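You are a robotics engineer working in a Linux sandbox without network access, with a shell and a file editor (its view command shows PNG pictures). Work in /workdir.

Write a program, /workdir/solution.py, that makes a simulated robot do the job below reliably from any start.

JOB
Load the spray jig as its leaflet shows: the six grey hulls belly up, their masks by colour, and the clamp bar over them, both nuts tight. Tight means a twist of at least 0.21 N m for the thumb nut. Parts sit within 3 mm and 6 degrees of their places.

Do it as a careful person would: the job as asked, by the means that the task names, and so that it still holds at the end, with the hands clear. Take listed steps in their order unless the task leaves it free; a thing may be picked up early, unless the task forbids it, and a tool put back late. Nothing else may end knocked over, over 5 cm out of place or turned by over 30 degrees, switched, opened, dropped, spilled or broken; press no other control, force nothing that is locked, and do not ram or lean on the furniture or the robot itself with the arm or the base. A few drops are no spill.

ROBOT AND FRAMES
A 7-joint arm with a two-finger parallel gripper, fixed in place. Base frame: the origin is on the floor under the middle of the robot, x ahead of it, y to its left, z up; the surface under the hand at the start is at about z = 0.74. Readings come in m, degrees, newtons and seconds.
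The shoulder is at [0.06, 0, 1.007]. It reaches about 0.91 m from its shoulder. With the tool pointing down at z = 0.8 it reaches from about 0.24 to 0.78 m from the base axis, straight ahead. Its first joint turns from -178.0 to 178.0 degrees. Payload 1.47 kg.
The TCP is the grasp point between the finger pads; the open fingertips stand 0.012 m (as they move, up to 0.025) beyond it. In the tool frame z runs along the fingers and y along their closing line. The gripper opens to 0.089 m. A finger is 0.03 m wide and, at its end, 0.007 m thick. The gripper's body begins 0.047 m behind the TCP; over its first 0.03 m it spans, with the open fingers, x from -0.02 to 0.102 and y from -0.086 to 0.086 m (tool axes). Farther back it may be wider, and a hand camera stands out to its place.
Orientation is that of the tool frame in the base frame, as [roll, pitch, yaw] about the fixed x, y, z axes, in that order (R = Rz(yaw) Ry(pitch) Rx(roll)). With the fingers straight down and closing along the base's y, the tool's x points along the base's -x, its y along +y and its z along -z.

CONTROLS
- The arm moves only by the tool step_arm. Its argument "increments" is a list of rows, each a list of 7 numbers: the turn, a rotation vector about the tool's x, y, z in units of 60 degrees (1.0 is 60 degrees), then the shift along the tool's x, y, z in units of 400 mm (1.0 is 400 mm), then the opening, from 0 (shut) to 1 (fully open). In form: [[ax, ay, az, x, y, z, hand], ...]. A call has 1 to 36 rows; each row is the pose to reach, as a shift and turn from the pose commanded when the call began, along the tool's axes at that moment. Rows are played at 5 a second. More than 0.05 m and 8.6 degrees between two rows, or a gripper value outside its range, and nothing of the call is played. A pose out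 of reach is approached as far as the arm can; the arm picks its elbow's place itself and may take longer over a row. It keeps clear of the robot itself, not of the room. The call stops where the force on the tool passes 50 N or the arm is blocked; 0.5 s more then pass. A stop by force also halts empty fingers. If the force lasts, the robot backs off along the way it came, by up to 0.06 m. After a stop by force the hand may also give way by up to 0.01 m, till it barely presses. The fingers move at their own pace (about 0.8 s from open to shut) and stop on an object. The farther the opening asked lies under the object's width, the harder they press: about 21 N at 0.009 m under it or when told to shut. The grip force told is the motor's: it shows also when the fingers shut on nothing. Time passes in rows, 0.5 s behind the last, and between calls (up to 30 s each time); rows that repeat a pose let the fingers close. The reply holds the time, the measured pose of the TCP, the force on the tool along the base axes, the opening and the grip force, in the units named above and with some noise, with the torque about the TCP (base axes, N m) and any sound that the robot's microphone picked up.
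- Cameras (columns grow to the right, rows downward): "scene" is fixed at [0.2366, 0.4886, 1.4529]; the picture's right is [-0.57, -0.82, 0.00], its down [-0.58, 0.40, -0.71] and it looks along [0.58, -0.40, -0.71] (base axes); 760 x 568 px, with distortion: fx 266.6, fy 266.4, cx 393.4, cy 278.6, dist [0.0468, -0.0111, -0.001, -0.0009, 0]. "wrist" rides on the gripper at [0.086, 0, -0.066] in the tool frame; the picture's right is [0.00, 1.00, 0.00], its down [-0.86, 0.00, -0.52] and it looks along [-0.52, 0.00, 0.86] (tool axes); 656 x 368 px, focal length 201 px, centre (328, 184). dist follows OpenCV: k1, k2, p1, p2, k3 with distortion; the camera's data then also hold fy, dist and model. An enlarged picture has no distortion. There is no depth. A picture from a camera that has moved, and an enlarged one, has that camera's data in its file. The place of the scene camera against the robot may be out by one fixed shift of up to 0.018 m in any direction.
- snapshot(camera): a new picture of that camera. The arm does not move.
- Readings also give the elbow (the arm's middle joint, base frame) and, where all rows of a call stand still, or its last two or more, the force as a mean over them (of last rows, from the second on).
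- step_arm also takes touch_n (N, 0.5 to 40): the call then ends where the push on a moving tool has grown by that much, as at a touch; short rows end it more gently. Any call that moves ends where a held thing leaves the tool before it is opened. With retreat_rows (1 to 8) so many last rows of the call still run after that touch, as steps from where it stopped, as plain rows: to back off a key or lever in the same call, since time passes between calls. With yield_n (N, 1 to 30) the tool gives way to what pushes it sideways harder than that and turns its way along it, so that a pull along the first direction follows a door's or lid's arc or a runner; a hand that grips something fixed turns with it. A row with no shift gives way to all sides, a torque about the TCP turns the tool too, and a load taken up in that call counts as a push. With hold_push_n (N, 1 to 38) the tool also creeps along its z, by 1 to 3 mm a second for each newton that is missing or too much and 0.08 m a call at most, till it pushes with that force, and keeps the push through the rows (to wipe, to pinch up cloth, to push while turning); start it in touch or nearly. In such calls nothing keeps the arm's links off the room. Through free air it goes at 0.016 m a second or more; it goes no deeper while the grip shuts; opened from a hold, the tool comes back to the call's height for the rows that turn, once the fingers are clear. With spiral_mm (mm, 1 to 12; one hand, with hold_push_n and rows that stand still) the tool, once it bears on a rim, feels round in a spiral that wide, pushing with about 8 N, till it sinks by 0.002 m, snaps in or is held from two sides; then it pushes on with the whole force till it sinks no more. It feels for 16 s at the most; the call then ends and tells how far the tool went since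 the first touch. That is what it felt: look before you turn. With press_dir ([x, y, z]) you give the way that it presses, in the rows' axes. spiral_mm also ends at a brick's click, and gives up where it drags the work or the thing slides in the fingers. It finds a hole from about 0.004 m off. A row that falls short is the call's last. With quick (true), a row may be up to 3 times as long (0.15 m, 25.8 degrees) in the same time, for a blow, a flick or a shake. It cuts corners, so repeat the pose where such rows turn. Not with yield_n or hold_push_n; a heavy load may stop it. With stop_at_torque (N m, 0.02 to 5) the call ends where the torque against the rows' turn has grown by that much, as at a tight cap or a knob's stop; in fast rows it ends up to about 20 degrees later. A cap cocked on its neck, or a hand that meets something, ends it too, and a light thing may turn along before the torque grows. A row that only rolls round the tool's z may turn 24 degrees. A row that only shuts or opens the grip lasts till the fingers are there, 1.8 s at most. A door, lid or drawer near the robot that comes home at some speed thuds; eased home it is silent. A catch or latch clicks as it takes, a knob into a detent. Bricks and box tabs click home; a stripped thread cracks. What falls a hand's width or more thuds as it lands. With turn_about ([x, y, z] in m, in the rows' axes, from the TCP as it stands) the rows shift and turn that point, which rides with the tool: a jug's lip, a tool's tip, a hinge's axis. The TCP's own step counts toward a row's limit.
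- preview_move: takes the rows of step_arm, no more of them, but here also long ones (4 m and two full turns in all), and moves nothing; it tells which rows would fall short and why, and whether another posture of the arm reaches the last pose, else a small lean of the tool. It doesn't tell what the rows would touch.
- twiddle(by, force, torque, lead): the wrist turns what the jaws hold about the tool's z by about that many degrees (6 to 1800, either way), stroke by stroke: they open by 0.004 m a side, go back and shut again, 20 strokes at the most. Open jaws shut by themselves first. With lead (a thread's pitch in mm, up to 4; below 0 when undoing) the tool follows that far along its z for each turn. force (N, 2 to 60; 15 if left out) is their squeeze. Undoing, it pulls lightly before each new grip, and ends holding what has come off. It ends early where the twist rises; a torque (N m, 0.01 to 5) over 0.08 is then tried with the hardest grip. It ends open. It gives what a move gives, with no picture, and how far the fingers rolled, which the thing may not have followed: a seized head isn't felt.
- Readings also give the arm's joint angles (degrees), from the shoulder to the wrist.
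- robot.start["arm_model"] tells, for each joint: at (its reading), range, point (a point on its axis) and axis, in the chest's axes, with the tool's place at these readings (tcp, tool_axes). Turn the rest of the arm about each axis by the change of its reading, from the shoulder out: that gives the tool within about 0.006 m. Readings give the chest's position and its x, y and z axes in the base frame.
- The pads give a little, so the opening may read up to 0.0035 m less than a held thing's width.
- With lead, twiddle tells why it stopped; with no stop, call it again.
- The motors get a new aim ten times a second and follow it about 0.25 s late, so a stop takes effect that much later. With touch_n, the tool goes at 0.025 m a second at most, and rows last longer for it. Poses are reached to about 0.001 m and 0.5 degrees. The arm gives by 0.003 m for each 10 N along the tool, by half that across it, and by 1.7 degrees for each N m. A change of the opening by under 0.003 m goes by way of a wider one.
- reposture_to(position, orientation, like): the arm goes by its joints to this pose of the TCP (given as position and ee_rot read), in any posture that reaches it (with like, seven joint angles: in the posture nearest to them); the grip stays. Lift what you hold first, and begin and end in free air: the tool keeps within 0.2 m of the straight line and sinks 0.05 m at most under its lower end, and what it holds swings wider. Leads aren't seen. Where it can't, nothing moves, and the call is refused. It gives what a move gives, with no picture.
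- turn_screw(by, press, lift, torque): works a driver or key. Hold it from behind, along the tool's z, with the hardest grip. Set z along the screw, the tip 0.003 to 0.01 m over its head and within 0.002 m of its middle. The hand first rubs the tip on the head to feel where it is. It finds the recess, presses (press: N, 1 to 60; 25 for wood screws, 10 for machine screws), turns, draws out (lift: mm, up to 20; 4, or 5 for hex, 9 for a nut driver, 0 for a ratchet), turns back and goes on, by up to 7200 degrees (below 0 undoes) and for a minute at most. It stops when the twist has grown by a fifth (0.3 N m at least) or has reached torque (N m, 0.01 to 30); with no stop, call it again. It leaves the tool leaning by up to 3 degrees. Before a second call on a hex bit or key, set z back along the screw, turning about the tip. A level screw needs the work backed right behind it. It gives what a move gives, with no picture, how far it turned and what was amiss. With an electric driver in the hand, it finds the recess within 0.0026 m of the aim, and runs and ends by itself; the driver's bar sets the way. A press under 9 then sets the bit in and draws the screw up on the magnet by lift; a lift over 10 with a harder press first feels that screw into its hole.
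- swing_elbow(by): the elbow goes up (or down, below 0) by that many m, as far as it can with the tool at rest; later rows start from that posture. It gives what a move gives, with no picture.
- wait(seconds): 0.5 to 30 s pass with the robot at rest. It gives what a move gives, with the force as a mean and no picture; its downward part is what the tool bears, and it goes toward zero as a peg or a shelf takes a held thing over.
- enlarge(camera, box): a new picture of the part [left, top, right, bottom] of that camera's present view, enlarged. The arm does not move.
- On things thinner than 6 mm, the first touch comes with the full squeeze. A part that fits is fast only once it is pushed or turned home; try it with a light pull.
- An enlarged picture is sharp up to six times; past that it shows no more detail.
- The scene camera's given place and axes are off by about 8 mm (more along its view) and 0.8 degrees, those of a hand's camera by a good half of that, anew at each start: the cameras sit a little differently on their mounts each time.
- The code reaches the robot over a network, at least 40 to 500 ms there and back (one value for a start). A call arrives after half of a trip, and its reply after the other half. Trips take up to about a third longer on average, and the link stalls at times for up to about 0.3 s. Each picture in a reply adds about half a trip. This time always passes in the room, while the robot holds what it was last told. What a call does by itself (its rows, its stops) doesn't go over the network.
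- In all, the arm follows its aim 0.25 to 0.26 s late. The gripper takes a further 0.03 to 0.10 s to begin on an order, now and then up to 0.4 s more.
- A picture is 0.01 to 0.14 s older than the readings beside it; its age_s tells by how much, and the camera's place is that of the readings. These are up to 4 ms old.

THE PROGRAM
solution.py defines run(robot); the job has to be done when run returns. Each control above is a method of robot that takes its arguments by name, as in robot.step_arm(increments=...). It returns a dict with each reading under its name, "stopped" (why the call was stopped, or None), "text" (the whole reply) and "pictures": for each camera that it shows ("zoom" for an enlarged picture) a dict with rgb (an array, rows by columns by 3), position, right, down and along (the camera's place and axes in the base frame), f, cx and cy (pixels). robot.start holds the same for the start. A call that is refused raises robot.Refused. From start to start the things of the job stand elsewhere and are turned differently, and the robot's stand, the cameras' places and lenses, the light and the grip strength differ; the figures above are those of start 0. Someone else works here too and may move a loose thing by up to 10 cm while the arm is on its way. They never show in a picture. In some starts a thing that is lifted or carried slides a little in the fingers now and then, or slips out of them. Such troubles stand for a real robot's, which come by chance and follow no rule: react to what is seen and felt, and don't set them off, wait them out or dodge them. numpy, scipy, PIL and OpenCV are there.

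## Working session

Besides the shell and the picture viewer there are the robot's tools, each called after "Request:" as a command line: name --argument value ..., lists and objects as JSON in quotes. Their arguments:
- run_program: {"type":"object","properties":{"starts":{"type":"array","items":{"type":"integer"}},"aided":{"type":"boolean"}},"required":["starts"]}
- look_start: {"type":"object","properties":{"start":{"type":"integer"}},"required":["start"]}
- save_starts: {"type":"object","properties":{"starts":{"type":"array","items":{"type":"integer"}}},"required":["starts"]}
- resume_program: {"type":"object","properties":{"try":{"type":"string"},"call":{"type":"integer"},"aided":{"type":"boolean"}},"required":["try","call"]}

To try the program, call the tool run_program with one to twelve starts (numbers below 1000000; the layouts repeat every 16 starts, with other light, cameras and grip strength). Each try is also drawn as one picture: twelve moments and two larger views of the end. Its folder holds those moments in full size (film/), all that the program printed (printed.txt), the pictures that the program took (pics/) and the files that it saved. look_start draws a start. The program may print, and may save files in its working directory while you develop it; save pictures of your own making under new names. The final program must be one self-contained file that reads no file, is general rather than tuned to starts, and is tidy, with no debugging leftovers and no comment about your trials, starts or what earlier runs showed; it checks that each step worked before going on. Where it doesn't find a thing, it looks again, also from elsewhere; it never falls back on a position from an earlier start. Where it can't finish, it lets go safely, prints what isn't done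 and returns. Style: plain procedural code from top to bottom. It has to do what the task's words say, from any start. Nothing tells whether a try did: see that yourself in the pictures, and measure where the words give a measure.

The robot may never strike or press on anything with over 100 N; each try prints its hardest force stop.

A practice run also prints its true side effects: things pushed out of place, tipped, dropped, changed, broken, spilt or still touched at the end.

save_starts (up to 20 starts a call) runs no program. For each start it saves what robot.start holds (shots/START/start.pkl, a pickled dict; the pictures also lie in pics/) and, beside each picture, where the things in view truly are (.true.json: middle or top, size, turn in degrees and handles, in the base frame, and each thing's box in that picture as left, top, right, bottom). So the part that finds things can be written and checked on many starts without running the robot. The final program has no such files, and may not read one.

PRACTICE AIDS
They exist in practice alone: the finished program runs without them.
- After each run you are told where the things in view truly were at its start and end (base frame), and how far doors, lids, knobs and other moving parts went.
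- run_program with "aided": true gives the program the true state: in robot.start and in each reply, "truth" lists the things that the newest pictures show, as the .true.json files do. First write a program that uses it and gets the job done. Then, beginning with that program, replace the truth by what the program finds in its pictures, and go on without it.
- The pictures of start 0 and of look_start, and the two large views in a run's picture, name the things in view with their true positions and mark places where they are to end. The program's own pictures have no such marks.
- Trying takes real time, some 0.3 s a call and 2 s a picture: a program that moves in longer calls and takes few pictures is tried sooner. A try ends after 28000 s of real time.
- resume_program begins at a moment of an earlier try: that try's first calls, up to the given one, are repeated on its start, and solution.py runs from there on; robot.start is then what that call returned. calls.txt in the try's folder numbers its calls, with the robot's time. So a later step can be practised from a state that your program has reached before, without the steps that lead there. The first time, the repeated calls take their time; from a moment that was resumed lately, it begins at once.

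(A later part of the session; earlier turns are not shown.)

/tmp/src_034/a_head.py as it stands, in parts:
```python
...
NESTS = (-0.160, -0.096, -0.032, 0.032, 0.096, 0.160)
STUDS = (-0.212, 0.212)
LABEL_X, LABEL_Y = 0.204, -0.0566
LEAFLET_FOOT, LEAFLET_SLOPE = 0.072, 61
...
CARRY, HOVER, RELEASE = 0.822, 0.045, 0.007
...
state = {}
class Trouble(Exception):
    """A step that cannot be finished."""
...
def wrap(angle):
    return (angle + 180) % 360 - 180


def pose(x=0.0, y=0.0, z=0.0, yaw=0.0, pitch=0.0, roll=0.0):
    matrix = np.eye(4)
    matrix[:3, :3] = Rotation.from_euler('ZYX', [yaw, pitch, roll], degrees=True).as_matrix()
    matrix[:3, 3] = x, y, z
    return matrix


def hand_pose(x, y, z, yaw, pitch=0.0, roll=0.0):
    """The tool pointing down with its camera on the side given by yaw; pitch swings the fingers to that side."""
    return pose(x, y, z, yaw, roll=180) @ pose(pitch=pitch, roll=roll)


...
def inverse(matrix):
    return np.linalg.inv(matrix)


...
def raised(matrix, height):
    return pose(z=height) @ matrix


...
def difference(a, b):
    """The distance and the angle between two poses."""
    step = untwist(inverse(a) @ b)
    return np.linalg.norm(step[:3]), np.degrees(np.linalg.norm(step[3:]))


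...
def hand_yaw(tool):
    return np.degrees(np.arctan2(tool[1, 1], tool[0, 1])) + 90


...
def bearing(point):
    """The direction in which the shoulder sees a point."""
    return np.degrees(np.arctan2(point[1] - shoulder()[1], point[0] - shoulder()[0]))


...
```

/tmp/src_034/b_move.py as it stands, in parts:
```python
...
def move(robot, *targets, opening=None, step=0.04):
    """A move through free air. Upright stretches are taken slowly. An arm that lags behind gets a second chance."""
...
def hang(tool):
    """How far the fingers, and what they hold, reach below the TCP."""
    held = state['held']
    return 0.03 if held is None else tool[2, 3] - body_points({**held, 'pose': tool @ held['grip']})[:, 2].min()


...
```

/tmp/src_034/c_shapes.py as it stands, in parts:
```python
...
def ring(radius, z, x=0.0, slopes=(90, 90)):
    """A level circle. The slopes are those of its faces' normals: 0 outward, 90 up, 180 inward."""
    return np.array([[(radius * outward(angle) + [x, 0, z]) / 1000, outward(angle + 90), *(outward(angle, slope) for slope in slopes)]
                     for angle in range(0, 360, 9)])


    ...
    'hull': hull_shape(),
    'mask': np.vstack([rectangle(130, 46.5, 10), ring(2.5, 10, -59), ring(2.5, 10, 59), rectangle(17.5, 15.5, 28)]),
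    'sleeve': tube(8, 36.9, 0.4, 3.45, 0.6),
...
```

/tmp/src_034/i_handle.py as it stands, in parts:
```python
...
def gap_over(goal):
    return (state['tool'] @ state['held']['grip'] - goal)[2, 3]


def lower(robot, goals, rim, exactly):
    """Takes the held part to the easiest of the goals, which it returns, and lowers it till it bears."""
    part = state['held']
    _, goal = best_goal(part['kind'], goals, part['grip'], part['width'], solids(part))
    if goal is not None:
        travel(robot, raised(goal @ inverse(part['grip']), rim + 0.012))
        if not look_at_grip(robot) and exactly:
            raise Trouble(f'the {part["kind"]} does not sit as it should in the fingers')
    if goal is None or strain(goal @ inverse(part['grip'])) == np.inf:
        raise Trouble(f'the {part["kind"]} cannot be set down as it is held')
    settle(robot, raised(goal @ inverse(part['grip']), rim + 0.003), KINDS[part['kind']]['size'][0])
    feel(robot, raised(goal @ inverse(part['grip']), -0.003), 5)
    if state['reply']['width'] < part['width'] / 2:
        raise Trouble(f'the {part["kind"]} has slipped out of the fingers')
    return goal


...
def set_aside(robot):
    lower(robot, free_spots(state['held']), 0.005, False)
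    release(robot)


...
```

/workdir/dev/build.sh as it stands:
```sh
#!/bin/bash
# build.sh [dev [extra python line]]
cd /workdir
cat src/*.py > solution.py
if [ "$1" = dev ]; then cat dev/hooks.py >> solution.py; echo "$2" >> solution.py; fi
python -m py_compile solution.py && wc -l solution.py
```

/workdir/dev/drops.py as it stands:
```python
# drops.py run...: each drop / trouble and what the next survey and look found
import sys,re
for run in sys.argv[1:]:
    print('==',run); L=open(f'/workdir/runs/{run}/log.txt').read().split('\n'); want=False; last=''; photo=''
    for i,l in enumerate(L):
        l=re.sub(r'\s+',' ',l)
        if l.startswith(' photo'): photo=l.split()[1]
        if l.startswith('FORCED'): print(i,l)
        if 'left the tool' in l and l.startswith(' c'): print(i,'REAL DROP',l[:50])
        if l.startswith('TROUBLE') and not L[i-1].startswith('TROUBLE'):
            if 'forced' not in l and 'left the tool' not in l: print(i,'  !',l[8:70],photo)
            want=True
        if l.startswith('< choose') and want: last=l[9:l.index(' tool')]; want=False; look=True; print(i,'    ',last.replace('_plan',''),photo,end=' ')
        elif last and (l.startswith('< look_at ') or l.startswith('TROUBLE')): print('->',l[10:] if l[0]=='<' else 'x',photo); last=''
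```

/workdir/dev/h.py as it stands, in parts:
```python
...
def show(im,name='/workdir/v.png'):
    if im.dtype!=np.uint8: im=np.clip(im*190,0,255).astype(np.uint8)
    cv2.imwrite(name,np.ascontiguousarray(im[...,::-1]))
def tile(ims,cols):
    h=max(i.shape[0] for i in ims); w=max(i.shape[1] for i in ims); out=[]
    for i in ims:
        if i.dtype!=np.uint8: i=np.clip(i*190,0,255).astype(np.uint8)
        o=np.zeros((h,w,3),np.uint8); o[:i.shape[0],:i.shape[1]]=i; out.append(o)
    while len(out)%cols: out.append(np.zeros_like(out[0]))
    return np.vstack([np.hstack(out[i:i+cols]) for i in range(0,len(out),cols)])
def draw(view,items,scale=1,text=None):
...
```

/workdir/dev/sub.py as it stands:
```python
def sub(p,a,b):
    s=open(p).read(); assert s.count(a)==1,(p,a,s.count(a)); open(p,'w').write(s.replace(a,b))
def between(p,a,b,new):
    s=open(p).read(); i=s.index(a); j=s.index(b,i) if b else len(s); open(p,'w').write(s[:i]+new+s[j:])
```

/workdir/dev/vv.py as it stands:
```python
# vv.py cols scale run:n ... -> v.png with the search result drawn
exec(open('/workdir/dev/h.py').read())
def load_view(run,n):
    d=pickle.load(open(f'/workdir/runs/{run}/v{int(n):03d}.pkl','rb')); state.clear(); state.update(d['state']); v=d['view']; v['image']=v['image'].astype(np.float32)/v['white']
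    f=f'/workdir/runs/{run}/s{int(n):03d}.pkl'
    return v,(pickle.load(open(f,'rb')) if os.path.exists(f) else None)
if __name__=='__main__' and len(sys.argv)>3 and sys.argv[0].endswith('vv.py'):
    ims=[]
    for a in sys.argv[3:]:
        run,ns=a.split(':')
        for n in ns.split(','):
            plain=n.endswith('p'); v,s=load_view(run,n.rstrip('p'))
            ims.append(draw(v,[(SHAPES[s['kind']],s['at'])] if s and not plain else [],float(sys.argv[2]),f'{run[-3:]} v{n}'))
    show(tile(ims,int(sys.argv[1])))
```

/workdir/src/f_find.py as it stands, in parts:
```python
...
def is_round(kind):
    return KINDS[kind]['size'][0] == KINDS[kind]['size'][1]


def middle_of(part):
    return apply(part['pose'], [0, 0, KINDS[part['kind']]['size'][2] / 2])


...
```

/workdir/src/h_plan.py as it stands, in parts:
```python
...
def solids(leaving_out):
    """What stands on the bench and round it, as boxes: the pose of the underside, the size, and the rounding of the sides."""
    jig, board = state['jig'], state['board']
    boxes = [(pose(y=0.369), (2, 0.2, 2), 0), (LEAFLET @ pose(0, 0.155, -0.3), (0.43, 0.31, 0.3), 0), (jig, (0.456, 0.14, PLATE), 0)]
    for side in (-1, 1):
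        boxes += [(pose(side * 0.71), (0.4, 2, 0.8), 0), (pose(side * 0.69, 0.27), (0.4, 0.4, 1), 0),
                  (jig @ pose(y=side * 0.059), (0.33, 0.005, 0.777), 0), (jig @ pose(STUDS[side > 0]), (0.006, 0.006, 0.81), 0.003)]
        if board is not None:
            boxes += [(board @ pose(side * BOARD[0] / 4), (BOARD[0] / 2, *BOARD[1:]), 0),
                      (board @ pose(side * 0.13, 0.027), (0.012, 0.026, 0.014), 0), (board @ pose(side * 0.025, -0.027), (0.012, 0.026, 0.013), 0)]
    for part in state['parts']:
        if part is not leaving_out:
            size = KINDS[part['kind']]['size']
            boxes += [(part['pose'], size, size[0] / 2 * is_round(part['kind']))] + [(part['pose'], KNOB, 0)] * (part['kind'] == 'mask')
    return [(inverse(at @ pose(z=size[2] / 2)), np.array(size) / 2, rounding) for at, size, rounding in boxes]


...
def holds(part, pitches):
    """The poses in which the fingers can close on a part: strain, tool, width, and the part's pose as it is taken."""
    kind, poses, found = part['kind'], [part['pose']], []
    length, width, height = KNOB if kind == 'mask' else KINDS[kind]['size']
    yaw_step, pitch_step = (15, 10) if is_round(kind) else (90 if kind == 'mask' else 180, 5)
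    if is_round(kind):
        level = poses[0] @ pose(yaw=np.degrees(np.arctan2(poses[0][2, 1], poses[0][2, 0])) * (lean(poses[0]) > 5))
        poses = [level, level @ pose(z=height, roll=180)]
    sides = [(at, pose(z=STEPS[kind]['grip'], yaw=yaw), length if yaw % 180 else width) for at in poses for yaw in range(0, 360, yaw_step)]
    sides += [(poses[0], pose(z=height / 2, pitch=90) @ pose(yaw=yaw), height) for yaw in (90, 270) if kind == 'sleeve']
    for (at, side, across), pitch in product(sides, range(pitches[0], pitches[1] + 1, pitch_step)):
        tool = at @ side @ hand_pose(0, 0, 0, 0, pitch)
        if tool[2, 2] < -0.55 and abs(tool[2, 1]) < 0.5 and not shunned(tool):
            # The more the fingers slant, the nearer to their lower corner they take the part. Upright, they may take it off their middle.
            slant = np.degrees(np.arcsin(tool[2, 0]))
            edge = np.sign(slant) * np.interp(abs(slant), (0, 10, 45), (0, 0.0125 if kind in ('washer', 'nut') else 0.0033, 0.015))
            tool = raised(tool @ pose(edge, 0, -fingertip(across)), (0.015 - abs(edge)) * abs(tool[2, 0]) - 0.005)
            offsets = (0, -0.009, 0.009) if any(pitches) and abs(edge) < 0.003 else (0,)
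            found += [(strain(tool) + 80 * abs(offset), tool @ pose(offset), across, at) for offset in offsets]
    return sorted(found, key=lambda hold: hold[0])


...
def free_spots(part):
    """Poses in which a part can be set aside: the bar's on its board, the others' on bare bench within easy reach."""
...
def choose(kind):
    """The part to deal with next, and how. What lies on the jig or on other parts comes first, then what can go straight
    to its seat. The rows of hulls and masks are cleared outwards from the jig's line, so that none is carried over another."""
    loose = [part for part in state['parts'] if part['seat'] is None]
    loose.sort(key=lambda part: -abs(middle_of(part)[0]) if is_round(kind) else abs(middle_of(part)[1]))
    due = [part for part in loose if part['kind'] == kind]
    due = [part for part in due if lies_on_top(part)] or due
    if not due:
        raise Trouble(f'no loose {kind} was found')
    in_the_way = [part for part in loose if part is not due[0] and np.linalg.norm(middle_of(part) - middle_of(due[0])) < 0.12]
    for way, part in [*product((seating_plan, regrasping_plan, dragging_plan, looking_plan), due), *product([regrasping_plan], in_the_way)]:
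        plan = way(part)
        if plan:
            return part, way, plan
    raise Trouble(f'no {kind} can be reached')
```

View /workdir/v.png

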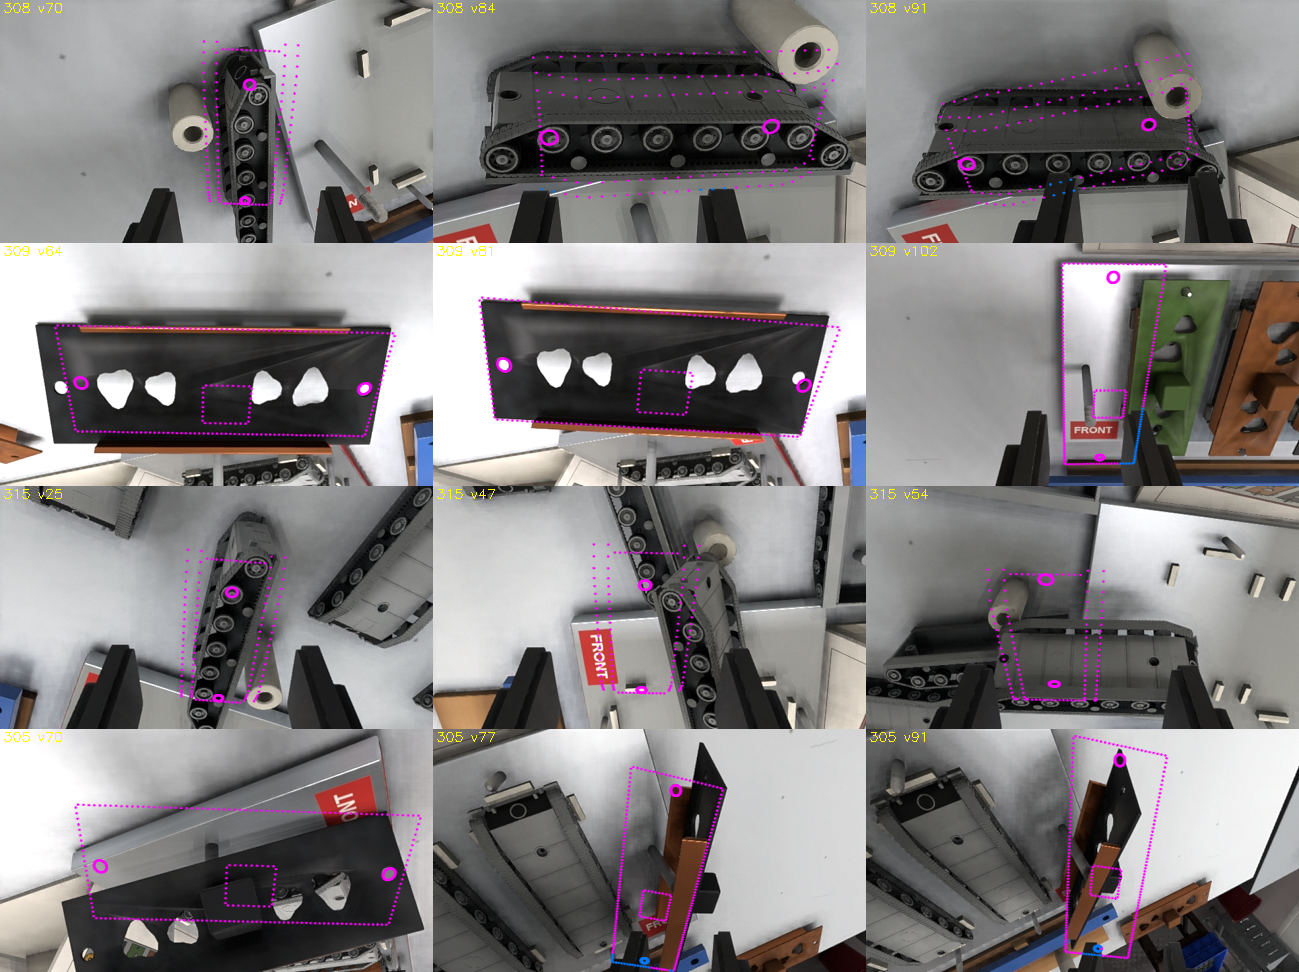

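```bash
cd /workdir; cat > /tmp/e.py <<'E'
exec(open('/workdir/dev/sub.py').read())
between('src/b_move.py','def travel','def change_frame','''def lane(start, end):
    """The ends of the stretch along the bench, with the hand upright. It is laid so that a part can land well, should it fall:
    small parts go in front of the jig, hulls and masks lengthwise beside its studs."""
    kind = state['held'] and state['held']['kind']
    y = -0.05 if kind in (None, 'bar') else -0.12 if is_round(kind) else -0.035
    ends = [(np.clip(at[0, 3], -0.36, 0.36), y, at[2, 3]) for at in (start, end)]
    yaws = [hand_yaw(start), hand_yaw(end)]
    if kind in ('hull', 'mask'):
        crosswise = abs(state['held']['grip'][1, 0]) > 0.7
        options = sorted((90 * crosswise, 90 * crosswise + 180), key=lambda yaw: abs(wrap(yaw - yaws[0])))
        yaws = [max(options, key=lambda yaw: all(abs(wrap(yaw - bearing(point))) < 155 for point in ends))] * 2
    return [hand_pose(*point, yaw) for point, yaw in zip(ends, yaws)]


def travel(robot, target, opening=None):
    """Goes up, along the bench, and out to the target, slowly with a small part. A target close by is reached directly."""
    way = [state['aim'], target]
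    distance, angle = difference(*way)
    if distance > 0.05 or angle > 20:
        way[1:1] = lane(*way)
        height = CARRY + max(hang(tool) for tool in way)
        way = [raised(tool, max(0, height - tool[2, 3])) for tool in way] + [target]
    move(robot, *way, opening=opening, step=0.025 if state['held'] and is_round(state['held']['kind']) else 0.04)


''')
E
python /tmp/e.py; dev/build.sh dev "DEV['stages']=('hull','mask'); DEV['drop']={'hull':.35,'mask':.5}"
```

```text
1558 solution.py
```

Request:
run_program --starts '[308,309,315,305,311,313]'

```text
start 308: the program ran to its end; ended at 722 s after 239 calls; force stops 0; side effects: none; picture: runs/036_start308/film.png
truly, at the start (base frame, m): spray jig middle [0.433, 0.377, 0.775], turned -45.0 degrees; primed hull middle [0.07, 0.529, 0.749], turned -62.0 degrees; primed hull middle [0.139, 0.573, 0.749], turned -46.0 degrees; primed hull middle [0.191, 0.608, 0.749], turned -44.0 degrees; primed hull middle [0.232, 0.658, 0.749], turned -40.0 degrees; primed hull middle [0.259, 0.737, 0.749], turned -46.0 degrees; primed hull middle [0.317, 0.787, 0.749], turned -64.0 degrees; spray mask middle [0.668, 0.131, 0.754], turned -47.0 degrees; spray mask middle [0.531, 0.047, 0.754], turned -49.0 degrees; spray mask middle [0.612, 0.085, 0.754], turned -42.0 degrees; spray mask middle [0.791, 0.221, 0.754], turned -35.0 degrees; spray mask middle [0.826, 0.292, 0.754], turned -45.0 degrees; spray mask middle [0.722, 0.17, 0.754], turned -47.0 degrees; clamp bar middle [0.356, 0.299, 0.758], turned -45.0 degrees; spacer sleeve middle [0.284, 0.592, 0.758], turned 35.0 degrees; thick washer middle [0.3, 0.279, 0.755], turned 135.0 degrees
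truly, at the end (base frame, m): spray jig middle [0.433, 0.377, 0.775], turned -45.0 degrees; primed hull middle [0.07, 0.529, 0.749], turned -62.0 degrees; primed hull middle [0.502, 0.31, 0.761], turned 45.0 degrees; primed hull middle [0.304, 0.464, 0.764], turned -47.0 degrees; primed hull middle [0.546, 0.264, 0.761], turned 45.0 degrees; primed hull middle [0.259, 0.737, 0.749], turned -46.0 degrees; primed hull middle [0.317, 0.787, 0.749], turned -64.0 degrees; spray mask middle [0.668, 0.131, 0.754], turned -47.0 degrees; spray mask middle [0.531, 0.047, 0.754], turned -49.0 degrees; spray mask middle [0.612, 0.085, 0.754], turned -42.0 degrees; spray mask middle [0.791, 0.221, 0.754], turned -35.0 degrees; spray mask middle [0.826, 0.292, 0.754], turned -45.0 degrees; spray mask middle [0.722, 0.17, 0.754], turned -47.0 degrees; clamp bar middle [0.356, 0.299, 0.758], turned -45.0 degrees; spacer sleeve middle [0.284, 0.592, 0.758], turned 35.0 degrees; thick washer middle [0.3, 0.279, 0.755], turned 135.0 degrees
Setback: something is in the way of the hand.
Setback: a move was cut short: forced drop of hull.
Setback: a move was cut short: forced drop of hull.
Setback: no hull can be reached.
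Setback: no hull can be reached.
Setback: no hull can be reached.
Setback: no hull can be reached.
Setback: no hull can be reached.
Not done: 4 x hull not in place, 6 x mask not in place, 2 x sleeve not in place, 1 x bar not in place, 2 x washer not in place, 2 x nut not in place.

start 309: the program ran to its end; ended at 651 s after 344 calls; force stops 0; side effects: none; picture: runs/036_start309/film.png
truly, at the start (base frame, m): spray jig middle [0.363, 0.377, 0.775], turned -45.0 degrees; primed hull middle [0.002, 0.505, 0.749], turned -42.0 degrees; primed hull middle [0.026, 0.568, 0.749], turned -45.0 degrees; primed hull middle [0.098, 0.581, 0.749], turned -44.0 degrees; primed hull middle [0.179, 0.635, 0.749], turned -21.0 degrees; primed hull middle [0.22, 0.71, 0.749], turned -48.0 degrees; primed hull middle [0.282, 0.75, 0.749], turned -44.0 degrees; spray mask middle [0.598, 0.131, 0.754], turned -47.0 degrees; spray mask middle [0.452, 0.048, 0.754], turned -43.0 degrees; spray mask middle [0.582, 0.011, 0.754], turned -46.0 degrees; spray mask middle [0.687, 0.237, 0.754], turned -41.0 degrees; spray mask middle [0.75, 0.295, 0.754], turned -39.0 degrees; spray mask middle [0.647, 0.18, 0.754], turned -45.0 degrees; clamp bar middle [0.265, 0.309, 0.758], turned -46.0 degrees; spacer sleeve middle [0.059, 0.666, 0.758], turned -43.0 degrees; thick washer middle [0.209, 0.289, 0.755], turned 134.0 degrees
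truly, at the end (base frame, m): spray jig middle [0.363, 0.377, 0.775], turned -45.0 degrees; primed hull middle [0.002, 0.505, 0.749], turned -42.0 degrees; primed hull middle [0.03, 0.573, 0.749], turned -43.0 degrees; primed hull middle [0.476, 0.264, 0.761], turned 45.0 degrees; primed hull middle [0.374, 0.322, 0.764], turned -47.0 degrees; primed hull middle [0.282, 0.75, 0.749], turned -44.0 degrees; spray mask middle [0.598, 0.131, 0.754], turned -47.0 degrees; spray mask middle [0.452, 0.048, 0.754], turned -43.0 degrees; spray mask middle [0.582, 0.011, 0.754], turned -46.0 degrees; spray mask middle [0.687, 0.237, 0.754], turned -41.0 degrees; spray mask middle [0.75, 0.295, 0.754], turned -39.0 degrees; spray mask middle [0.647, 0.18, 0.754], turned -45.0 degrees; clamp bar middle [0.265, 0.308, 0.758], turned -46.0 degrees; spacer sleeve middle [0.059, 0.666, 0.758], turned -43.0 degrees; thick washer middle [0.209, 0.289, 0.755], turned 134.0 degrees; spacer sleeve middle [0.158, 0.367, 0.764], turned 53.0 degrees
Setback: a move was cut short: forced drop of hull.
Setback: a move was cut short: stopped in row 2: the held thing left the tool; the commanded pose is now the measured one.
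Not done: 5 x hull not in place, 6 x mask not in place, 2 x sleeve not in place, 1 x bar not in place, 2 x washer not in place, 2 x nut not in place.

start 315: the program ran to its end; ended at 624 s after 219 calls; force stops 0; side effects: none; picture: runs/036_start315/film.png
truly, at the start (base frame, m): spray jig middle [0.423, -0.09, 0.775], turned -90.0 degrees; primed hull middle [0.252, 0.272, 0.749], turned 58.0 degrees; primed hull middle [0.332, 0.259, 0.749], turned -90.0 degrees; primed hull middle [0.402, 0.289, 0.749], turned -87.0 degrees; primed hull middle [0.468, 0.257, 0.749], turned -92.0 degrees; primed hull middle [0.56, 0.229, 0.749], turned -93.0 degrees; primed hull middle [0.64, 0.217, 0.749], turned -94.0 degrees; spray mask middle [0.417, -0.413, 0.754], turned -90.0 degrees; spray mask middle [0.271, -0.461, 0.754], turned -82.0 degrees; spray mask middle [0.345, -0.43, 0.754], turned -88.0 degrees; spray mask middle [0.528, -0.358, 0.754], turned 176.0 degrees; spray mask middle [0.625, -0.47, 0.754], turned -98.0 degrees; spray mask middle [0.546, -0.469, 0.754], turned 84.0 degrees; clamp bar middle [0.319, -0.117, 0.758], turned -90.0 degrees; spacer sleeve middle [0.428, 0.178, 0.758], turned 149.0 degrees; thick washer middle [0.265, -0.092, 0.755], turned 90.0 degrees
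truly, at the end (base frame, m): spray jig middle [0.423, -0.09, 0.775], turned -90.0 degrees; primed hull middle [0.252, 0.272, 0.749], turned 58.0 degrees; primed hull middle [0.423, -0.121, 0.761], turned 0.0 degrees; primed hull middle [0.423, -0.25, 0.761], turned 0.0 degrees; primed hull middle [0.424, -0.186, 0.761], turned 0.0 degrees; primed hull middle [0.392, 0.062, 0.764], turned -88.0 degrees; primed hull middle [0.64, 0.217, 0.749], turned -94.0 degrees; spray mask middle [0.417, -0.413, 0.754], turned -90.0 degrees; spray mask middle [0.271, -0.461, 0.754], turned -82.0 degrees; spray mask middle [0.345, -0.43, 0.754], turned -88.0 degrees; spray mask middle [0.528, -0.358, 0.754], turned 176.0 degrees; spray mask middle [0.625, -0.47, 0.754], turned -98.0 degrees; spray mask middle [0.546, -0.469, 0.754], turned 84.0 degrees; clamp bar middle [0.319, -0.117, 0.758], turned -90.0 degrees; spacer sleeve middle [0.323, 0.27, 0.758], turned -165.0 degrees; thick washer middle [0.265, -0.092, 0.755], turned 90.0 degrees
Setback: a move was cut short: forced drop of hull.
Setback: no hull can be reached.
Setback: no hull can be reached.
Setback: no hull can be reached.
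Setback: no hull can be reached.
Setback: no hull can be reached.
Setback: no hull can be reached.
Not done: 3 x hull not in place, 6 x mask not in place, 2 x sleeve not in place, 1 x bar not in place, 2 x washer not in place, 2 x nut not in place.

start 305: the program ran to its end; ended at 1384 s after 488 calls; force stops 0; side effects: none; picture: runs/036_start305/film.png
truly, at the start (base frame, m): spray jig middle [0.473, 0.01, 0.775], turned -90.0 degrees; primed hull middle [0.31, 0.326, 0.749], turned -99.0 degrees; primed hull middle [0.387, 0.341, 0.749], turned -105.0 degrees; primed hull middle [0.466, 0.328, 0.749], turned -91.0 degrees; primed hull middle [0.535, 0.329, 0.749], turned -79.0 degrees; primed hull middle [0.607, 0.361, 0.749], turned -84.0 degrees; primed hull middle [0.685, 0.346, 0.749], turned 92.0 degrees; spray mask middle [0.46, -0.325, 0.754], turned 91.0 degrees; spray mask middle [0.299, -0.28, 0.754], turned -91.0 degrees; spray mask middle [0.369, -0.327, 0.754], turned -85.0 degrees; spray mask middle [0.602, -0.304, 0.754], turned -94.0 degrees; spray mask middle [0.674, -0.337, 0.754], turned -90.0 degrees; spray mask middle [0.524, -0.334, 0.754], turned -89.0 degrees; clamp bar middle [0.367, 0.009, 0.758], turned -89.0 degrees; spacer sleeve middle [0.266, -0.025, 0.758], turned -41.0 degrees; thick washer middle [0.313, 0.033, 0.755], turned 91.0 degrees
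truly, at the end (base frame, m): spray jig middle [0.473, 0.01, 0.775], turned -90.0 degrees; primed hull middle [0.472, 0.107, 0.761], turned 0.0 degrees; primed hull middle [0.472, -0.021, 0.761], turned 0.0 degrees; primed hull middle [0.474, -0.149, 0.761], turned 0.0 degrees; primed hull middle [0.472, -0.086, 0.761], turned 0.0 degrees; primed hull middle [0.474, 0.043, 0.761], turned 0.0 degrees; primed hull middle [0.471, 0.171, 0.761], turned 0.0 degrees; spray mask middle [0.473, 0.17, 0.775], turned -180.0 degrees; spray mask middle [0.473, 0.106, 0.775], turned 0.0 degrees; spray mask middle [0.473, -0.15, 0.775], turned 0.0 degrees; spray mask middle [0.474, -0.022, 0.775], turned -180.0 degrees; spray mask middle [0.473, -0.086, 0.775], turned 0.0 degrees; spray mask middle [0.473, 0.042, 0.775], turned 0.0 degrees; clamp bar middle [0.367, 0.009, 0.758], turned -89.0 degrees; spacer sleeve middle [0.266, -0.025, 0.758], turned -41.0 degrees; thick washer middle [0.313, 0.033, 0.755], turned 91.0 degrees
Setback: a move was cut short: forced drop of hull.
Setback: a move was cut short: forced drop of hull.
Setback: a hull is not where it was thought to be.
Setback: a move was cut short: forced drop of hull.
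Setback: a move was cut short: forced drop of hull.
Setback: a move was cut short: forced drop of mask.
Setback: a move was cut short: forced drop of mask.
Setback: a move was cut short: forced drop of mask.
Setback: a move was cut short: forced drop of mask.
The jig is loaded and both nuts are tight.

start 311: the program ran to its end; ended at 1512 s after 615 calls; force stops 0; side effects: none; picture: runs/036_start311/film.png
truly, at the start (base frame, m): spray jig middle [0.469, 0.342, 0.775], turned -45.0 degrees; primed hull middle [0.151, 0.413, 0.749], turned 160.0 degrees; primed hull middle [0.158, 0.527, 0.749], turned 145.0 degrees; primed hull middle [0.251, 0.545, 0.749], turned -52.0 degrees; primed hull middle [0.292, 0.611, 0.749], turned -38.0 degrees; primed hull middle [0.301, 0.695, 0.749], turned -44.0 degrees; primed hull middle [0.383, 0.734, 0.749], turned -77.0 degrees; spray mask middle [0.73, 0.064, 0.754], turned 134.0 degrees; spray mask middle [0.597, -0.026, 0.754], turned -43.0 degrees; spray mask middle [0.645, 0.038, 0.754], turned -47.0 degrees; spray mask middle [0.798, 0.197, 0.754], turned -40.0 degrees; spray mask middle [0.86, 0.25, 0.754], turned -37.0 degrees; spray mask middle [0.742, 0.148, 0.754], turned -47.0 degrees; clamp bar middle [0.391, 0.264, 0.758], turned -45.0 degrees; spacer sleeve middle [0.212, 0.444, 0.758], turned -153.0 degrees; thick washer middle [0.335, 0.243, 0.755], turned 135.0 degrees
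truly, at the end (base frame, m): spray jig middle [0.469, 0.342, 0.775], turned -45.0 degrees; primed hull middle [0.447, 0.364, 0.761], turned 45.0 degrees; primed hull middle [0.492, 0.319, 0.761], turned 44.0 degrees; primed hull middle [0.582, 0.229, 0.761], turned 45.0 degrees; primed hull middle [0.536, 0.273, 0.761], turned 46.0 degrees; primed hull middle [0.401, 0.408, 0.761], turned 45.0 degrees; primed hull middle [0.356, 0.455, 0.761], turned 45.0 degrees; spray mask middle [0.356, 0.455, 0.775], turned -135.0 degrees; spray mask middle [0.401, 0.409, 0.775], turned 45.0 degrees; spray mask middle [0.447, 0.364, 0.775], turned 45.0 degrees; spray mask middle [0.491, 0.318, 0.775], turned -135.0 degrees; spray mask middle [0.537, 0.274, 0.775], turned 45.0 degrees; spray mask middle [0.582, 0.228, 0.775], turned 45.0 degrees; clamp bar middle [0.391, 0.264, 0.758], turned -45.0 degrees; spacer sleeve middle [0.212, 0.444, 0.758], turned -153.0 degrees; thick washer middle [0.335, 0.243, 0.755], turned 135.0 degrees
Setback: a move was cut short: forced drop of hull.
Setback: a move was cut short: forced drop of mask.
Setback: a move was cut short: forced drop of mask.
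Setback: a move was cut short: forced drop of mask.
Setback: a move was cut short: forced drop of mask.
Setback: a move was cut short: forced drop of mask.
Setback: a move was cut short: forced drop of mask.
Setback: a move was cut short: forced drop of mask.
Setback: a move was cut short: forced drop of mask.
Setback: a mask is not where it was thought to be.
Setback: a move was cut short: stopped in row 7: the held thing left the tool; the commanded pose is now the measured one.
Setback: a move was cut short: forced drop of mask.
The jig is loaded and both nuts are tight.

start 313: the program ran to its end; ended at 691 s after 324 calls; force stops 0; side effects: none; picture: runs/036_start313/film.png
truly, at the start (base frame, m): spray jig middle [0.363, 0.377, 0.775], turned -45.0 degrees; primed hull middle [-0.022, 0.52, 0.749], turned -37.0 degrees; primed hull middle [0.091, 0.534, 0.749], turned -55.0 degrees; primed hull middle [0.151, 0.583, 0.749], turned -43.0 degrees; primed hull middle [0.173, 0.66, 0.749], turned -43.0 degrees; primed hull middle [0.206, 0.729, 0.749], turned -47.0 degrees; primed hull middle [0.275, 0.757, 0.749], turned -49.0 degrees; spray mask middle [0.608, 0.121, 0.754], turned -46.0 degrees; spray mask middle [0.49, 0.019, 0.754], turned 130.0 degrees; spray mask middle [0.614, 0.017, 0.754], turned 137.0 degrees; spray mask middle [0.696, 0.242, 0.754], turned -41.0 degrees; spray mask middle [0.802, 0.238, 0.754], turned -41.0 degrees; spray mask middle [0.639, 0.191, 0.754], turned -38.0 degrees; clamp bar middle [0.279, 0.296, 0.758], turned -44.0 degrees; spacer sleeve middle [0.071, 0.431, 0.758], turned -19.0 degrees; thick washer middle [0.223, 0.274, 0.755], turned 136.0 degrees
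truly, at the end (base frame, m): spray jig middle [0.363, 0.377, 0.775], turned -45.0 degrees; primed hull middle [-0.022, 0.52, 0.749], turned -37.0 degrees; primed hull middle [0.091, 0.534, 0.749], turned -55.0 degrees; primed hull middle [0.352, 0.35, 0.764], turned -43.0 degrees; spray mask middle [0.608, 0.121, 0.754], turned -46.0 degrees; spray mask middle [0.49, 0.019, 0.754], turned 130.0 degrees; spray mask middle [0.614, 0.017, 0.754], turned 137.0 degrees; spray mask middle [0.696, 0.242, 0.754], turned -41.0 degrees; spray mask middle [0.802, 0.238, 0.754], turned -41.0 degrees; spray mask middle [0.639, 0.191, 0.754], turned -38.0 degrees; clamp bar middle [0.281, 0.294, 0.758], turned -44.0 degrees; spacer sleeve middle [0.071, 0.431, 0.758], turned -19.0 degrees; thick washer middle [0.224, 0.275, 0.755], turned 136.0 degrees; spacer sleeve middle [0.393, 0.124, 0.764], turned -177.0 degrees; thick washer middle [0.259, 0.24, 0.755], turned 136.0 degrees; thumb nut middle [0.185, 0.315, 0.752], turned 136.0 degrees
Setback: a move was cut short: forced drop of hull.
Setback: a move was cut short: forced drop of hull.
Not done: 6 x hull not in place, 6 x mask not in place, 2 x sleeve not in place, 1 x bar not in place, 2 x washer not in place, 2 x nut not in place.
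```

```bash
cd /workdir; python dev/drops.py 036_start308 036_start309 036_start313 036_start305 036_start311| cut -c1-170; grep -E "^< (choose|look_at)" runs/036_start313/log.txt | cut -c1-150 | tail -22; grep -B12 -m1 "TROUBLE" runs/036_start308/log.txt | cut -c1-200
```

```text
== 036_start308
81   ! lower something is in the way of the hand v014
139      seating hull grey [-340.6 54.5 740. ] y4.9 l0.0 v021 -> hull [-339.9 54.9 740.3] y5.0 l1.0 v022
214 FORCED DROP hull row 29 at [ 31.9 -6.7 851.8]
262      seating hull grey [ 29.8 -9.1 762.1] y63.2 l8.4 v034 -> hull [ 29.1 -7.4 757.4] y63.0 l1.9 v035
276 FORCED DROP hull row 13 at [-122.2 -35. 853. ]
324      looking hull grey [-151.3 -30.9 757.3] y-2.3 l8.4 v041 -> hull [-154. -30.8 755.5] y-2.4 l8.9 v042
331   ! choose no hull can be reached v042
375      looking hull grey [-150.7 -31.6 758.2] y-2.4 l8.2 v048 -> hull [-154.3 -31. 755.5] y-2.5 l8.5 v049
382   ! choose no hull can be reached v049
426   ! choose no hull can be reached v055
470      looking hull grey [-152. -30.2 756.2] y-2.5 l4.6 v061 -> hull [-153.9 -30.3 755.1] y-2.4 l5.2 v062
477   ! choose no hull can be reached v062
521      looking hull grey [-151. -31.8 757.5] y-2.4 l10.0 v068 -> hull [-153.9 -31.4 755.6] y-2.6 l10.0 v069
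528   ! choose no hull can be reached v069
== 036_start309
106 FORCED DROP hull row 15 at [ 58.9 -35. 851.4]
154      looking hull grey [ 47.5 -31.3 752.7] y-1.3 l6.5 v022 -> hull [ 45.1 -31.6 754.9] y-1.9 l8.7 v023
575 REAL DROP  c341 t648 step 2 [ -21.2 -119.8 793.8] hy179.3 l0
== 036_start313
78 FORCED DROP hull row 18 at [160. -25.3 851.7]
126      looking hull grey [162.1 -22.3 747.6] y17.8 l14.3 v019 -> hull [158.6 -20.3 755.5] y16.4 l9.1 v020
147 FORCED DROP hull row 10 at [ -1.5 -35. 855.2]
195      looking hull grey [ 10.8 -26.6 759.5] y1.8 l7.3 v027 -> hull [ 10.2 -27.6 755.3] y1.4 l7.5 v028
== 036_start305
73 FORCED DROP hull row 7 at [-158. -35. 852.1]
121      seating hull grey [-184.1 -29.3 756.1] y4.5 l2.4 v018 -> hull [-183.5 -30.1 754.9] y4.7 l2.3 v019
226 FORCED DROP hull row 9 at [-271.2 -35. 851.4]
274      seating hull grey [-282.8 -35. 740.1] y-1.3 l0.0 v034 279   ! look_at a hull is not where it was thought to be v035
-> x v035
323      seating hull grey [-303.5 36.3 740. ] y0.5 l0.0 v041 -> hull [-302.9 36.2 740.3] y0.3 l0.2 v042
397 FORCED DROP hull row 18 at [-96.8 -28.6 850.6]
445      regrasping hull grey [-99.7 -25.8 759.3] y161.1 l8.1 v053 -> hull [-98.9 -25.1 763.1] y161.8 l12.4 v054
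484 FORCED DROP hull row 28 at [-97. -0.3 798.2]
532      seating hull grey [-95.3 -0.9 756.1] y90.5 l1.0 v062 -> hull [-96.1 0.8 753.4] y90.2 l0.6 v063
665 FORCED DROP mask row 16 at [159.2 -12.8 860.3]
713      seating mask black [159.6 -15.7 767.7] y48.5 l0.6 v083 -> mask [159.4 -16.1 769.4] y48.1 l0.3 v084
757 FORCED DROP mask row 9 at [239.5 -35. 861.7]
805      seating mask brown [250.7 -31.5 747.6] y2.1 l11.8 v093 -> mask [253.8 -32.3 748. ] y2.2 l10.1 v094
818 FORCED DROP mask row 15 at [-96.8 -29. 872.9]
866      seating mask brown [-96.2 -26.5 772. ] y13.2 l9.1 v100 -> mask [-95.3 -26.3 773.7] y13.2 l10.5 v101
883 FORCED DROP mask row 0 at [-98.9 -30. 851.4]
931      seating mask brown [-95.7 -27.2 772.5] y13.9 l10.2 v107 -> mask [-94.7 -27.1 773.5] y13.8 l10.9 v108
== 036_start311
231 FORCED DROP hull row 10 at [-268. -35. 852.]
279      seating hull grey [-281.7 -34.8 745.9] y-170.9 l3.4 v033 -> hull [-282.3 -36.7 741. ] y-171.4 l1.7 v034
380 FORCED DROP mask row 26 at [-159.3 -3.2 860.6]
428      seating mask green [382.7 -23.9 740.1] y17.9 l0.0 v050 -> mask [382.7 -23.5 740.1] y17.9 l0.5 v051
476 FORCED DROP mask row 27 at [-31.6 -0.1 840.9]
524      seating mask black [-16.5 0.3 759.5] y89.8 l26.0 v060 -> mask [-16. 0.3 762.2] y90.1 l24.4 v061
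573 FORCED DROP mask row 22 at [-31.6 -9.2 860.6]
621      seating mask black [-37.2 -10.8 768.8] y46.2 l0.7 v070 -> mask [-37.2 -10.9 770. ] y46.2 l0.7 v071
664 FORCED DROP mask row 15 at [ 23.7 -35. 870.1]
712      seating mask brown [ 44.3 -40.5 770.5] y-0.2 l3.1 v080 -> mask [ 44.3 -41.3 769.7] y-0.3 l3.0 v081
726 FORCED DROP mask row 12 at [-96.5 -15.8 862.3]
774      seating mask brown [-93.8 -19.9 776.4] y42.1 l17.1 v087 -> mask [-94.3 -20.8 776.1] y42.1 l17.3 v088
789 FORCED DROP mask row 8 at [-97.3 -35. 877.7]
837      seating mask brown [-96.6 -33. 771.4] y1.0 l1.2 v094 -> mask [-96.1 -33.1 772.8] y1.1 l0.3 v095
886 FORCED DROP mask row 3 at [ 350.7 -135.9 860.9]
934      seating mask brown [ 355.1 -156.7 739.9] y178.9 l0.0 v104 -> mask [ 355. -155.9 740. ] y179.1 l0.2 v105
951 FORCED DROP mask row 25 at [-95.6 -12.9 860. ]
999      seating mask brown [-94. -12.8 772. ] y62.1 l2.8 v111 -> mask [-94.4 -12.8 772.2] y62.2 l3.6 v112
1045   ! look_at a mask is not where it was thought to be v116
1089      seating mask green [336.7 31.7 739.9] y7.5 l0.0 v122 -> mask [336.3 31.9 740.4] y7.5 l0.3 v123
1105 REAL DROP  c543 t1333 step 25 [320. -31.2 859.9] hy0.4 l0.7 
1152      seating mask green [336.2 33.7 739.9] y6.6 l0.0 v129 -> mask [335.9 34.2 740.2] y6.7 l0.2 v130
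1168 FORCED DROP mask row 22 at [ 96.4 -0.2 840.2]
1216      seating mask green [ 93.9 0.9 764.8] y94.1 l11.6 v136 -> mask [ 93.5 0.8 765.9] y94.3 l11.4 v137
< look_at bar [   1.3 -116.7  753.3] y1.0 l0.1
< choose regrasping_plan bar blue [   1.2 -116.3  753.1] y1.0 l0.2 tool [   1.2 -116.3  775.4] y-179.0 l0.2 hy181 open 31
< look_at_bar s0.79
< look_at bar [   0.5 -116.6  753.9] y0.9 l0.0
< choose regrasping_plan bar blue [   0.7 -116.1  753.7] y1.0 l0.4 tool [   0.8 -116.1  776.1] y-179.0 l0.4 hy181 open 31
< look_at_bar s0.81
< look_at bar [   0.6 -116.3  753.8] y1.0 l0.1
< choose regrasping_plan bar blue [   1.2 -116.6  754.8] y0.9 l0.4 tool [   1.2 -116.8  777.1] y-179.1 l0.4 hy181 open 31
< look_at_bar s0.78
< look_at bar [   1.2 -116.8  754. ] y0.9 l0.3
< choose regrasping_plan bar blue [   0.8 -117.4  752.3] y0.6 l0.6 tool [   0.9 -117.4  774.7] y-179.4 l0.6 hy181 open 31
< look_at_bar s0.80
< look_at bar [   1.  -117.2  753.9] y0.7 l0.1
< choose regrasping_plan bar blue [   1.1 -116.9  754.3] y1.0 l0.7 tool [   1.2 -116.9  776.7] y-179.0 l0.7 hy181 open 31
< look_at_bar s0.81
< look_at bar [   0.9 -117.4  753.5] y0.9 l0.1
< choose regrasping_plan bar blue [   0.9 -116.6  752.4] y0.7 l0.5 tool [   0.9 -116.7  774.8] y-179.3 l0.5 hy181 open 31
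< look_at_bar s0.79
< look_at bar [   0.7 -116.4  753.9] y0.7 l0.2
< choose regrasping_plan bar blue [   1.4 -117.2  751.8] y0.8 l0.2 tool [   1.4 -117.2  774.1] y-179.2 l0.2 hy181 open 31
< look_at_bar s0.80
< look_at bar [   1.4 -117.1  753.5] y0.9 l0.1
< look_at hull [-355.7   -1.5  740. ] y2.4 l4.4
> pick_up t88
  c37 t92 step 2 [-357.2   -1.3  799.9] hy2.4 l4.4 F[ 0.3  0.2 -0.2] Tz0.01 w47.0/0 q[ 92  48 -18  77  11  61 116] m0.58,60,124  
  c38 t94 step 6 [-356.7   -1.3  773.5] hy2.4 l4.3 F[ 0.  -0.6  1.8] Tz0.02 w47.0/0 q[ 92  50 -17  77  12  58 116] m0.58,56,124 touch stopped in row 6: the force on the tool changed by as much as was 
  c39 t96 step 1 [-356.7   -0.9  774.2] hy2.5 l4.3 F[0.9 0.8 2.1] Tz-0.02 w41.4/27 q[ 92  50 -17  77  12  58 116] m0.58,56,124  
  c40 t97 step 4 [-357.1   -1.3  793.2] hy2.4 l4.4 F[0.5 0.4 0.6] Tz0.00 w41.4/27 q[ 92  48 -17  77  11  60 117] m0.58,59,124  
> put_in_place t97
> lower t97
  c41 t104 step 32 [160.2   1.5 805.2] hy89.8 l0.4 F[-1.3  1.7  4.9] Tz-0.02 w40.8/27 q[ 44  29 -17 107  11  46 -24] m0.48,45,-16  
  photo v014 c42 zoom 2.2
  search v014 hull s0.48 [160.4 -12.4 763.9] y89.9 l8.8 moved [-12.1  -0.   -7.5  -0.    8.5   0.1]
  c43 t106 step 2 [160.7   1.3 805.2] hy89.7 l2.0 F[ 0.4 -0.3 -1.6] Tz0.03 w40.8/27 q[ 43  28 -16 110  12  42 -25] m0.47,41,-16 touch stopped in row 2: the force on the tool changed by as much as was 
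TROUBLE lower something is in the way of the hand
```

```bash
cd /workdir; cat > dev/t34.py <<'E'
exec(open('/workdir/dev/vv.py').read())
ims=[]
for run,n in (('036_start308',42),('036_start309',23),('036_start313',28),('036_start308',40)):
    v,s=load_view(run,n)
    pins=[(ring(2.2,z),state['jig']@pose(x,y,0.752)) for x in NESTS for y in (-0.059,0.059) for z in (0,25)]
    ims.append(draw(v,pins,1,str(n)))
show(tile(ims,2))
E
python dev/t34.py
```

```text
(no output)
```

View /workdir/v.png

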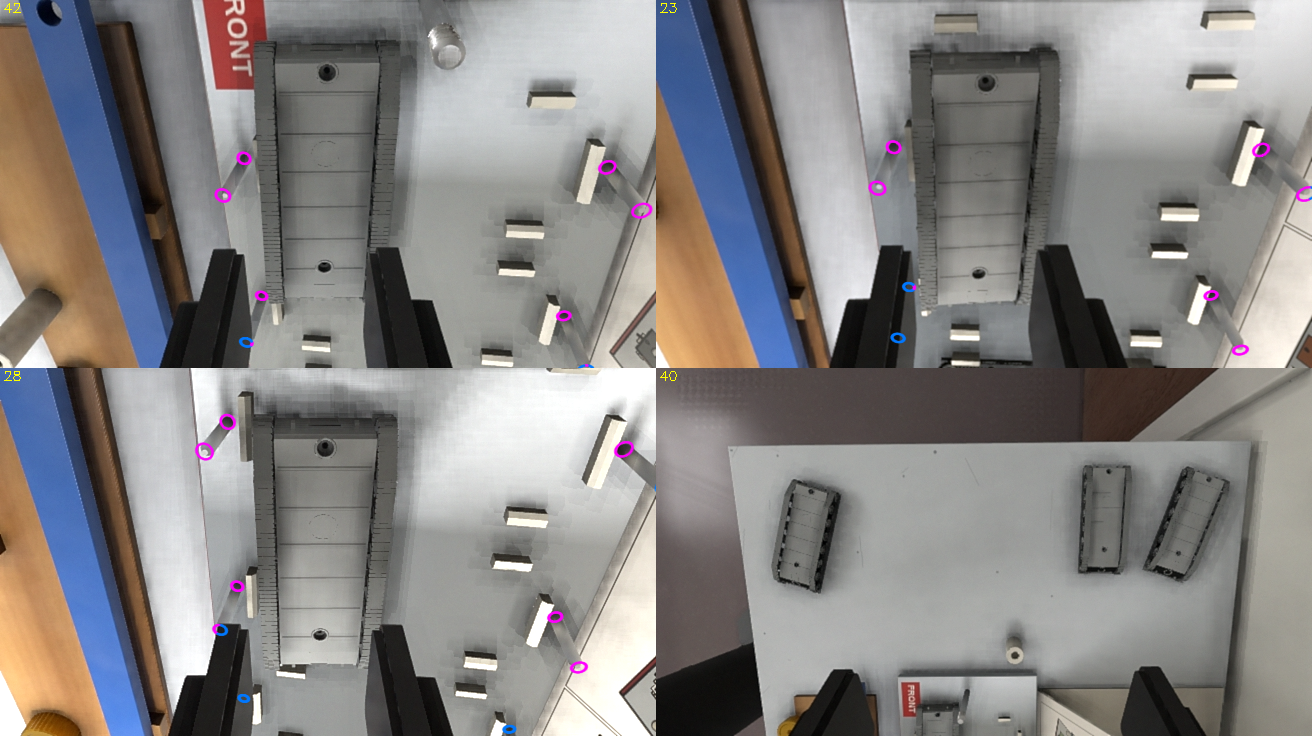

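```bash
cd /workdir; cat > /tmp/e.py <<'E'
exec(open('/workdir/dev/sub.py').read())
sub('src/h_plan.py','''(pose(side * 0.69, 0.27), (0.4, 0.4, 1), 0),
                  (jig @ pose(y=side * 0.059), (0.33, 0.005, 0.777), 0), (jig @ pose(STUDS[side > 0]), (0.006, 0.006, 0.81), 0.003)]
''','''(pose(side * 0.69, 0.27), (0.4, 0.4, 1), 0)]
        boxes += [(jig @ pose(STUDS[side > 0]), STUD, STUD[0] / 2)] + [(jig @ pose(nest, side * PIN_Y), PIN, PIN[0] / 2) for nest in NESTS]
''')
sub('src/a_head.py','''STUDS = (-0.212, 0.212)
''','''STUDS, STUD = (-0.212, 0.212), (0.006, 0.006, 0.810)
PIN_Y, PIN = 0.059, (0.005, 0.005, 0.777)
''')
sub('src/c_shapes.py','ring(2.5, 10, -59), ring(2.5, 10, 59)','ring(2.5, 10, -59), ring(2.5, 10, 59)')
sub('src/h_plan.py','''            offsets = (0, -0.009, 0.009) if any(pitches) and abs(edge) < 0.003 else (0,)
''','''            offsets = (0, -0.009, 0.009, -0.02, 0.02)[:5 if kind == 'hull' else 3] if any(pitches) and abs(edge) < 0.003 else (0,)
''')
sub('src/h_plan.py','''    in_the_way = [part for part in loose if part is not due[0] and np.linalg.norm(middle_of(part) - middle_of(due[0])) < 0.12]
''','''    in_the_way = [part for part in loose if part is not due[0] and not part.get('aside') and np.linalg.norm(middle_of(part) - middle_of(due[0])) < 0.12]
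''')
sub('src/i_handle.py','''    lower(robot, free_spots(state['held']), 0.005, False)
''','''    state['held']['aside'] = True
    lower(robot, free_spots(state['held']), 0.005, False)
''')
sub('src/i_handle.py','''        raise Trouble(f'the {part["kind"]} cannot be set down as it is held')
''','''        raise Trouble(f'the {part["kind"]} cannot be set down as it is held')
    if gap_over(goal) < rim + 0.006:
        move(robot, raised(goal @ inverse(part['grip']), rim + 0.012))
''')
E
python /tmp/e.py; cat > dev/t35.py <<'E'
exec(open('/workdir/dev/vv.py').read())
rng=np.random.default_rng(1); from collections import Counter; C=Counter()
for run,n in (('036_start308',42),('036_start315',20),('036_start313',28)):
    for k in range(14):
        load_view(run,n); state['setbacks']=[]
        hulls=[p for p in state['parts'] if p['kind']=='hull']
        for p in hulls: p.update(seat=None,measured=True)
        filled=rng.integers(0,6); seats=[s for s in state['seats'] if s['kind']=='hull'][::-1]
        state['parts']=[p for p in state['parts'] if p['kind']!='hull']
        for s in seats[:filled]: state['parts'].append({'kind':'hull','colour':'grey','pose':s['pose'],'seat':s})
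        hi=seats[filled]['pose'][0,3]
        if rng.random()<.6: x,y,yaw=rng.uniform(-.2,max(hi-.025,-.199)),rng.uniform(-.035,-.027),rng.uniform(-3,3)+180*rng.integers(2); z=.7555; roll=rng.uniform(0,8)*(1 if abs(yaw)<90 else -1)*rng.choice([-1,1])
        else: s=rng.random(); x,y,yaw,z,roll=hi,-.035*(1-s),90*s+(180-180*s)*rng.integers(2),(.7575 if s>.75 or filled==0 else .764),0
        p={'kind':'hull','colour':'grey','pose':pose(x,y,z,yaw,roll=roll),'seat':None,'measured':True}; state['parts'].append(p)
        t=time.time()
        try: q,w,pl=choose('hull'); r=w.__name__+('' if q is p else ' other '+q['kind']); extra=(inverse(q['pose'])@pl['tool'])[:3,3]*1000
        except Trouble as e: r='FAIL'; extra=''
        C[r]+=1
        if r!='seating_plan': print(run[-3:],filled,np.round([x*1000,y*1000,z*1000,yaw,roll]),r,extra,'%.1fs'%(time.time()-t))
print(C)
E
python dev/t35.py
```

```text
315 4 [-157.  -33.  756.    3.   -2.] regrasping_plan [20.    0.18 29.  ] 3.4s
315 4 [-123.  -29.  756.    2.    6.] regrasping_plan [-0.94 -0.31 31.25] 1.8s
Counter({'seating_plan': 40, 'regrasping_plan': 2})
```

```bash
cd /workdir; dev/build.sh dev "DEV['stages']=('hull','mask'); DEV['drop']={'hull':.45,'mask':.45}"
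```

```text
1562 solution.py
```

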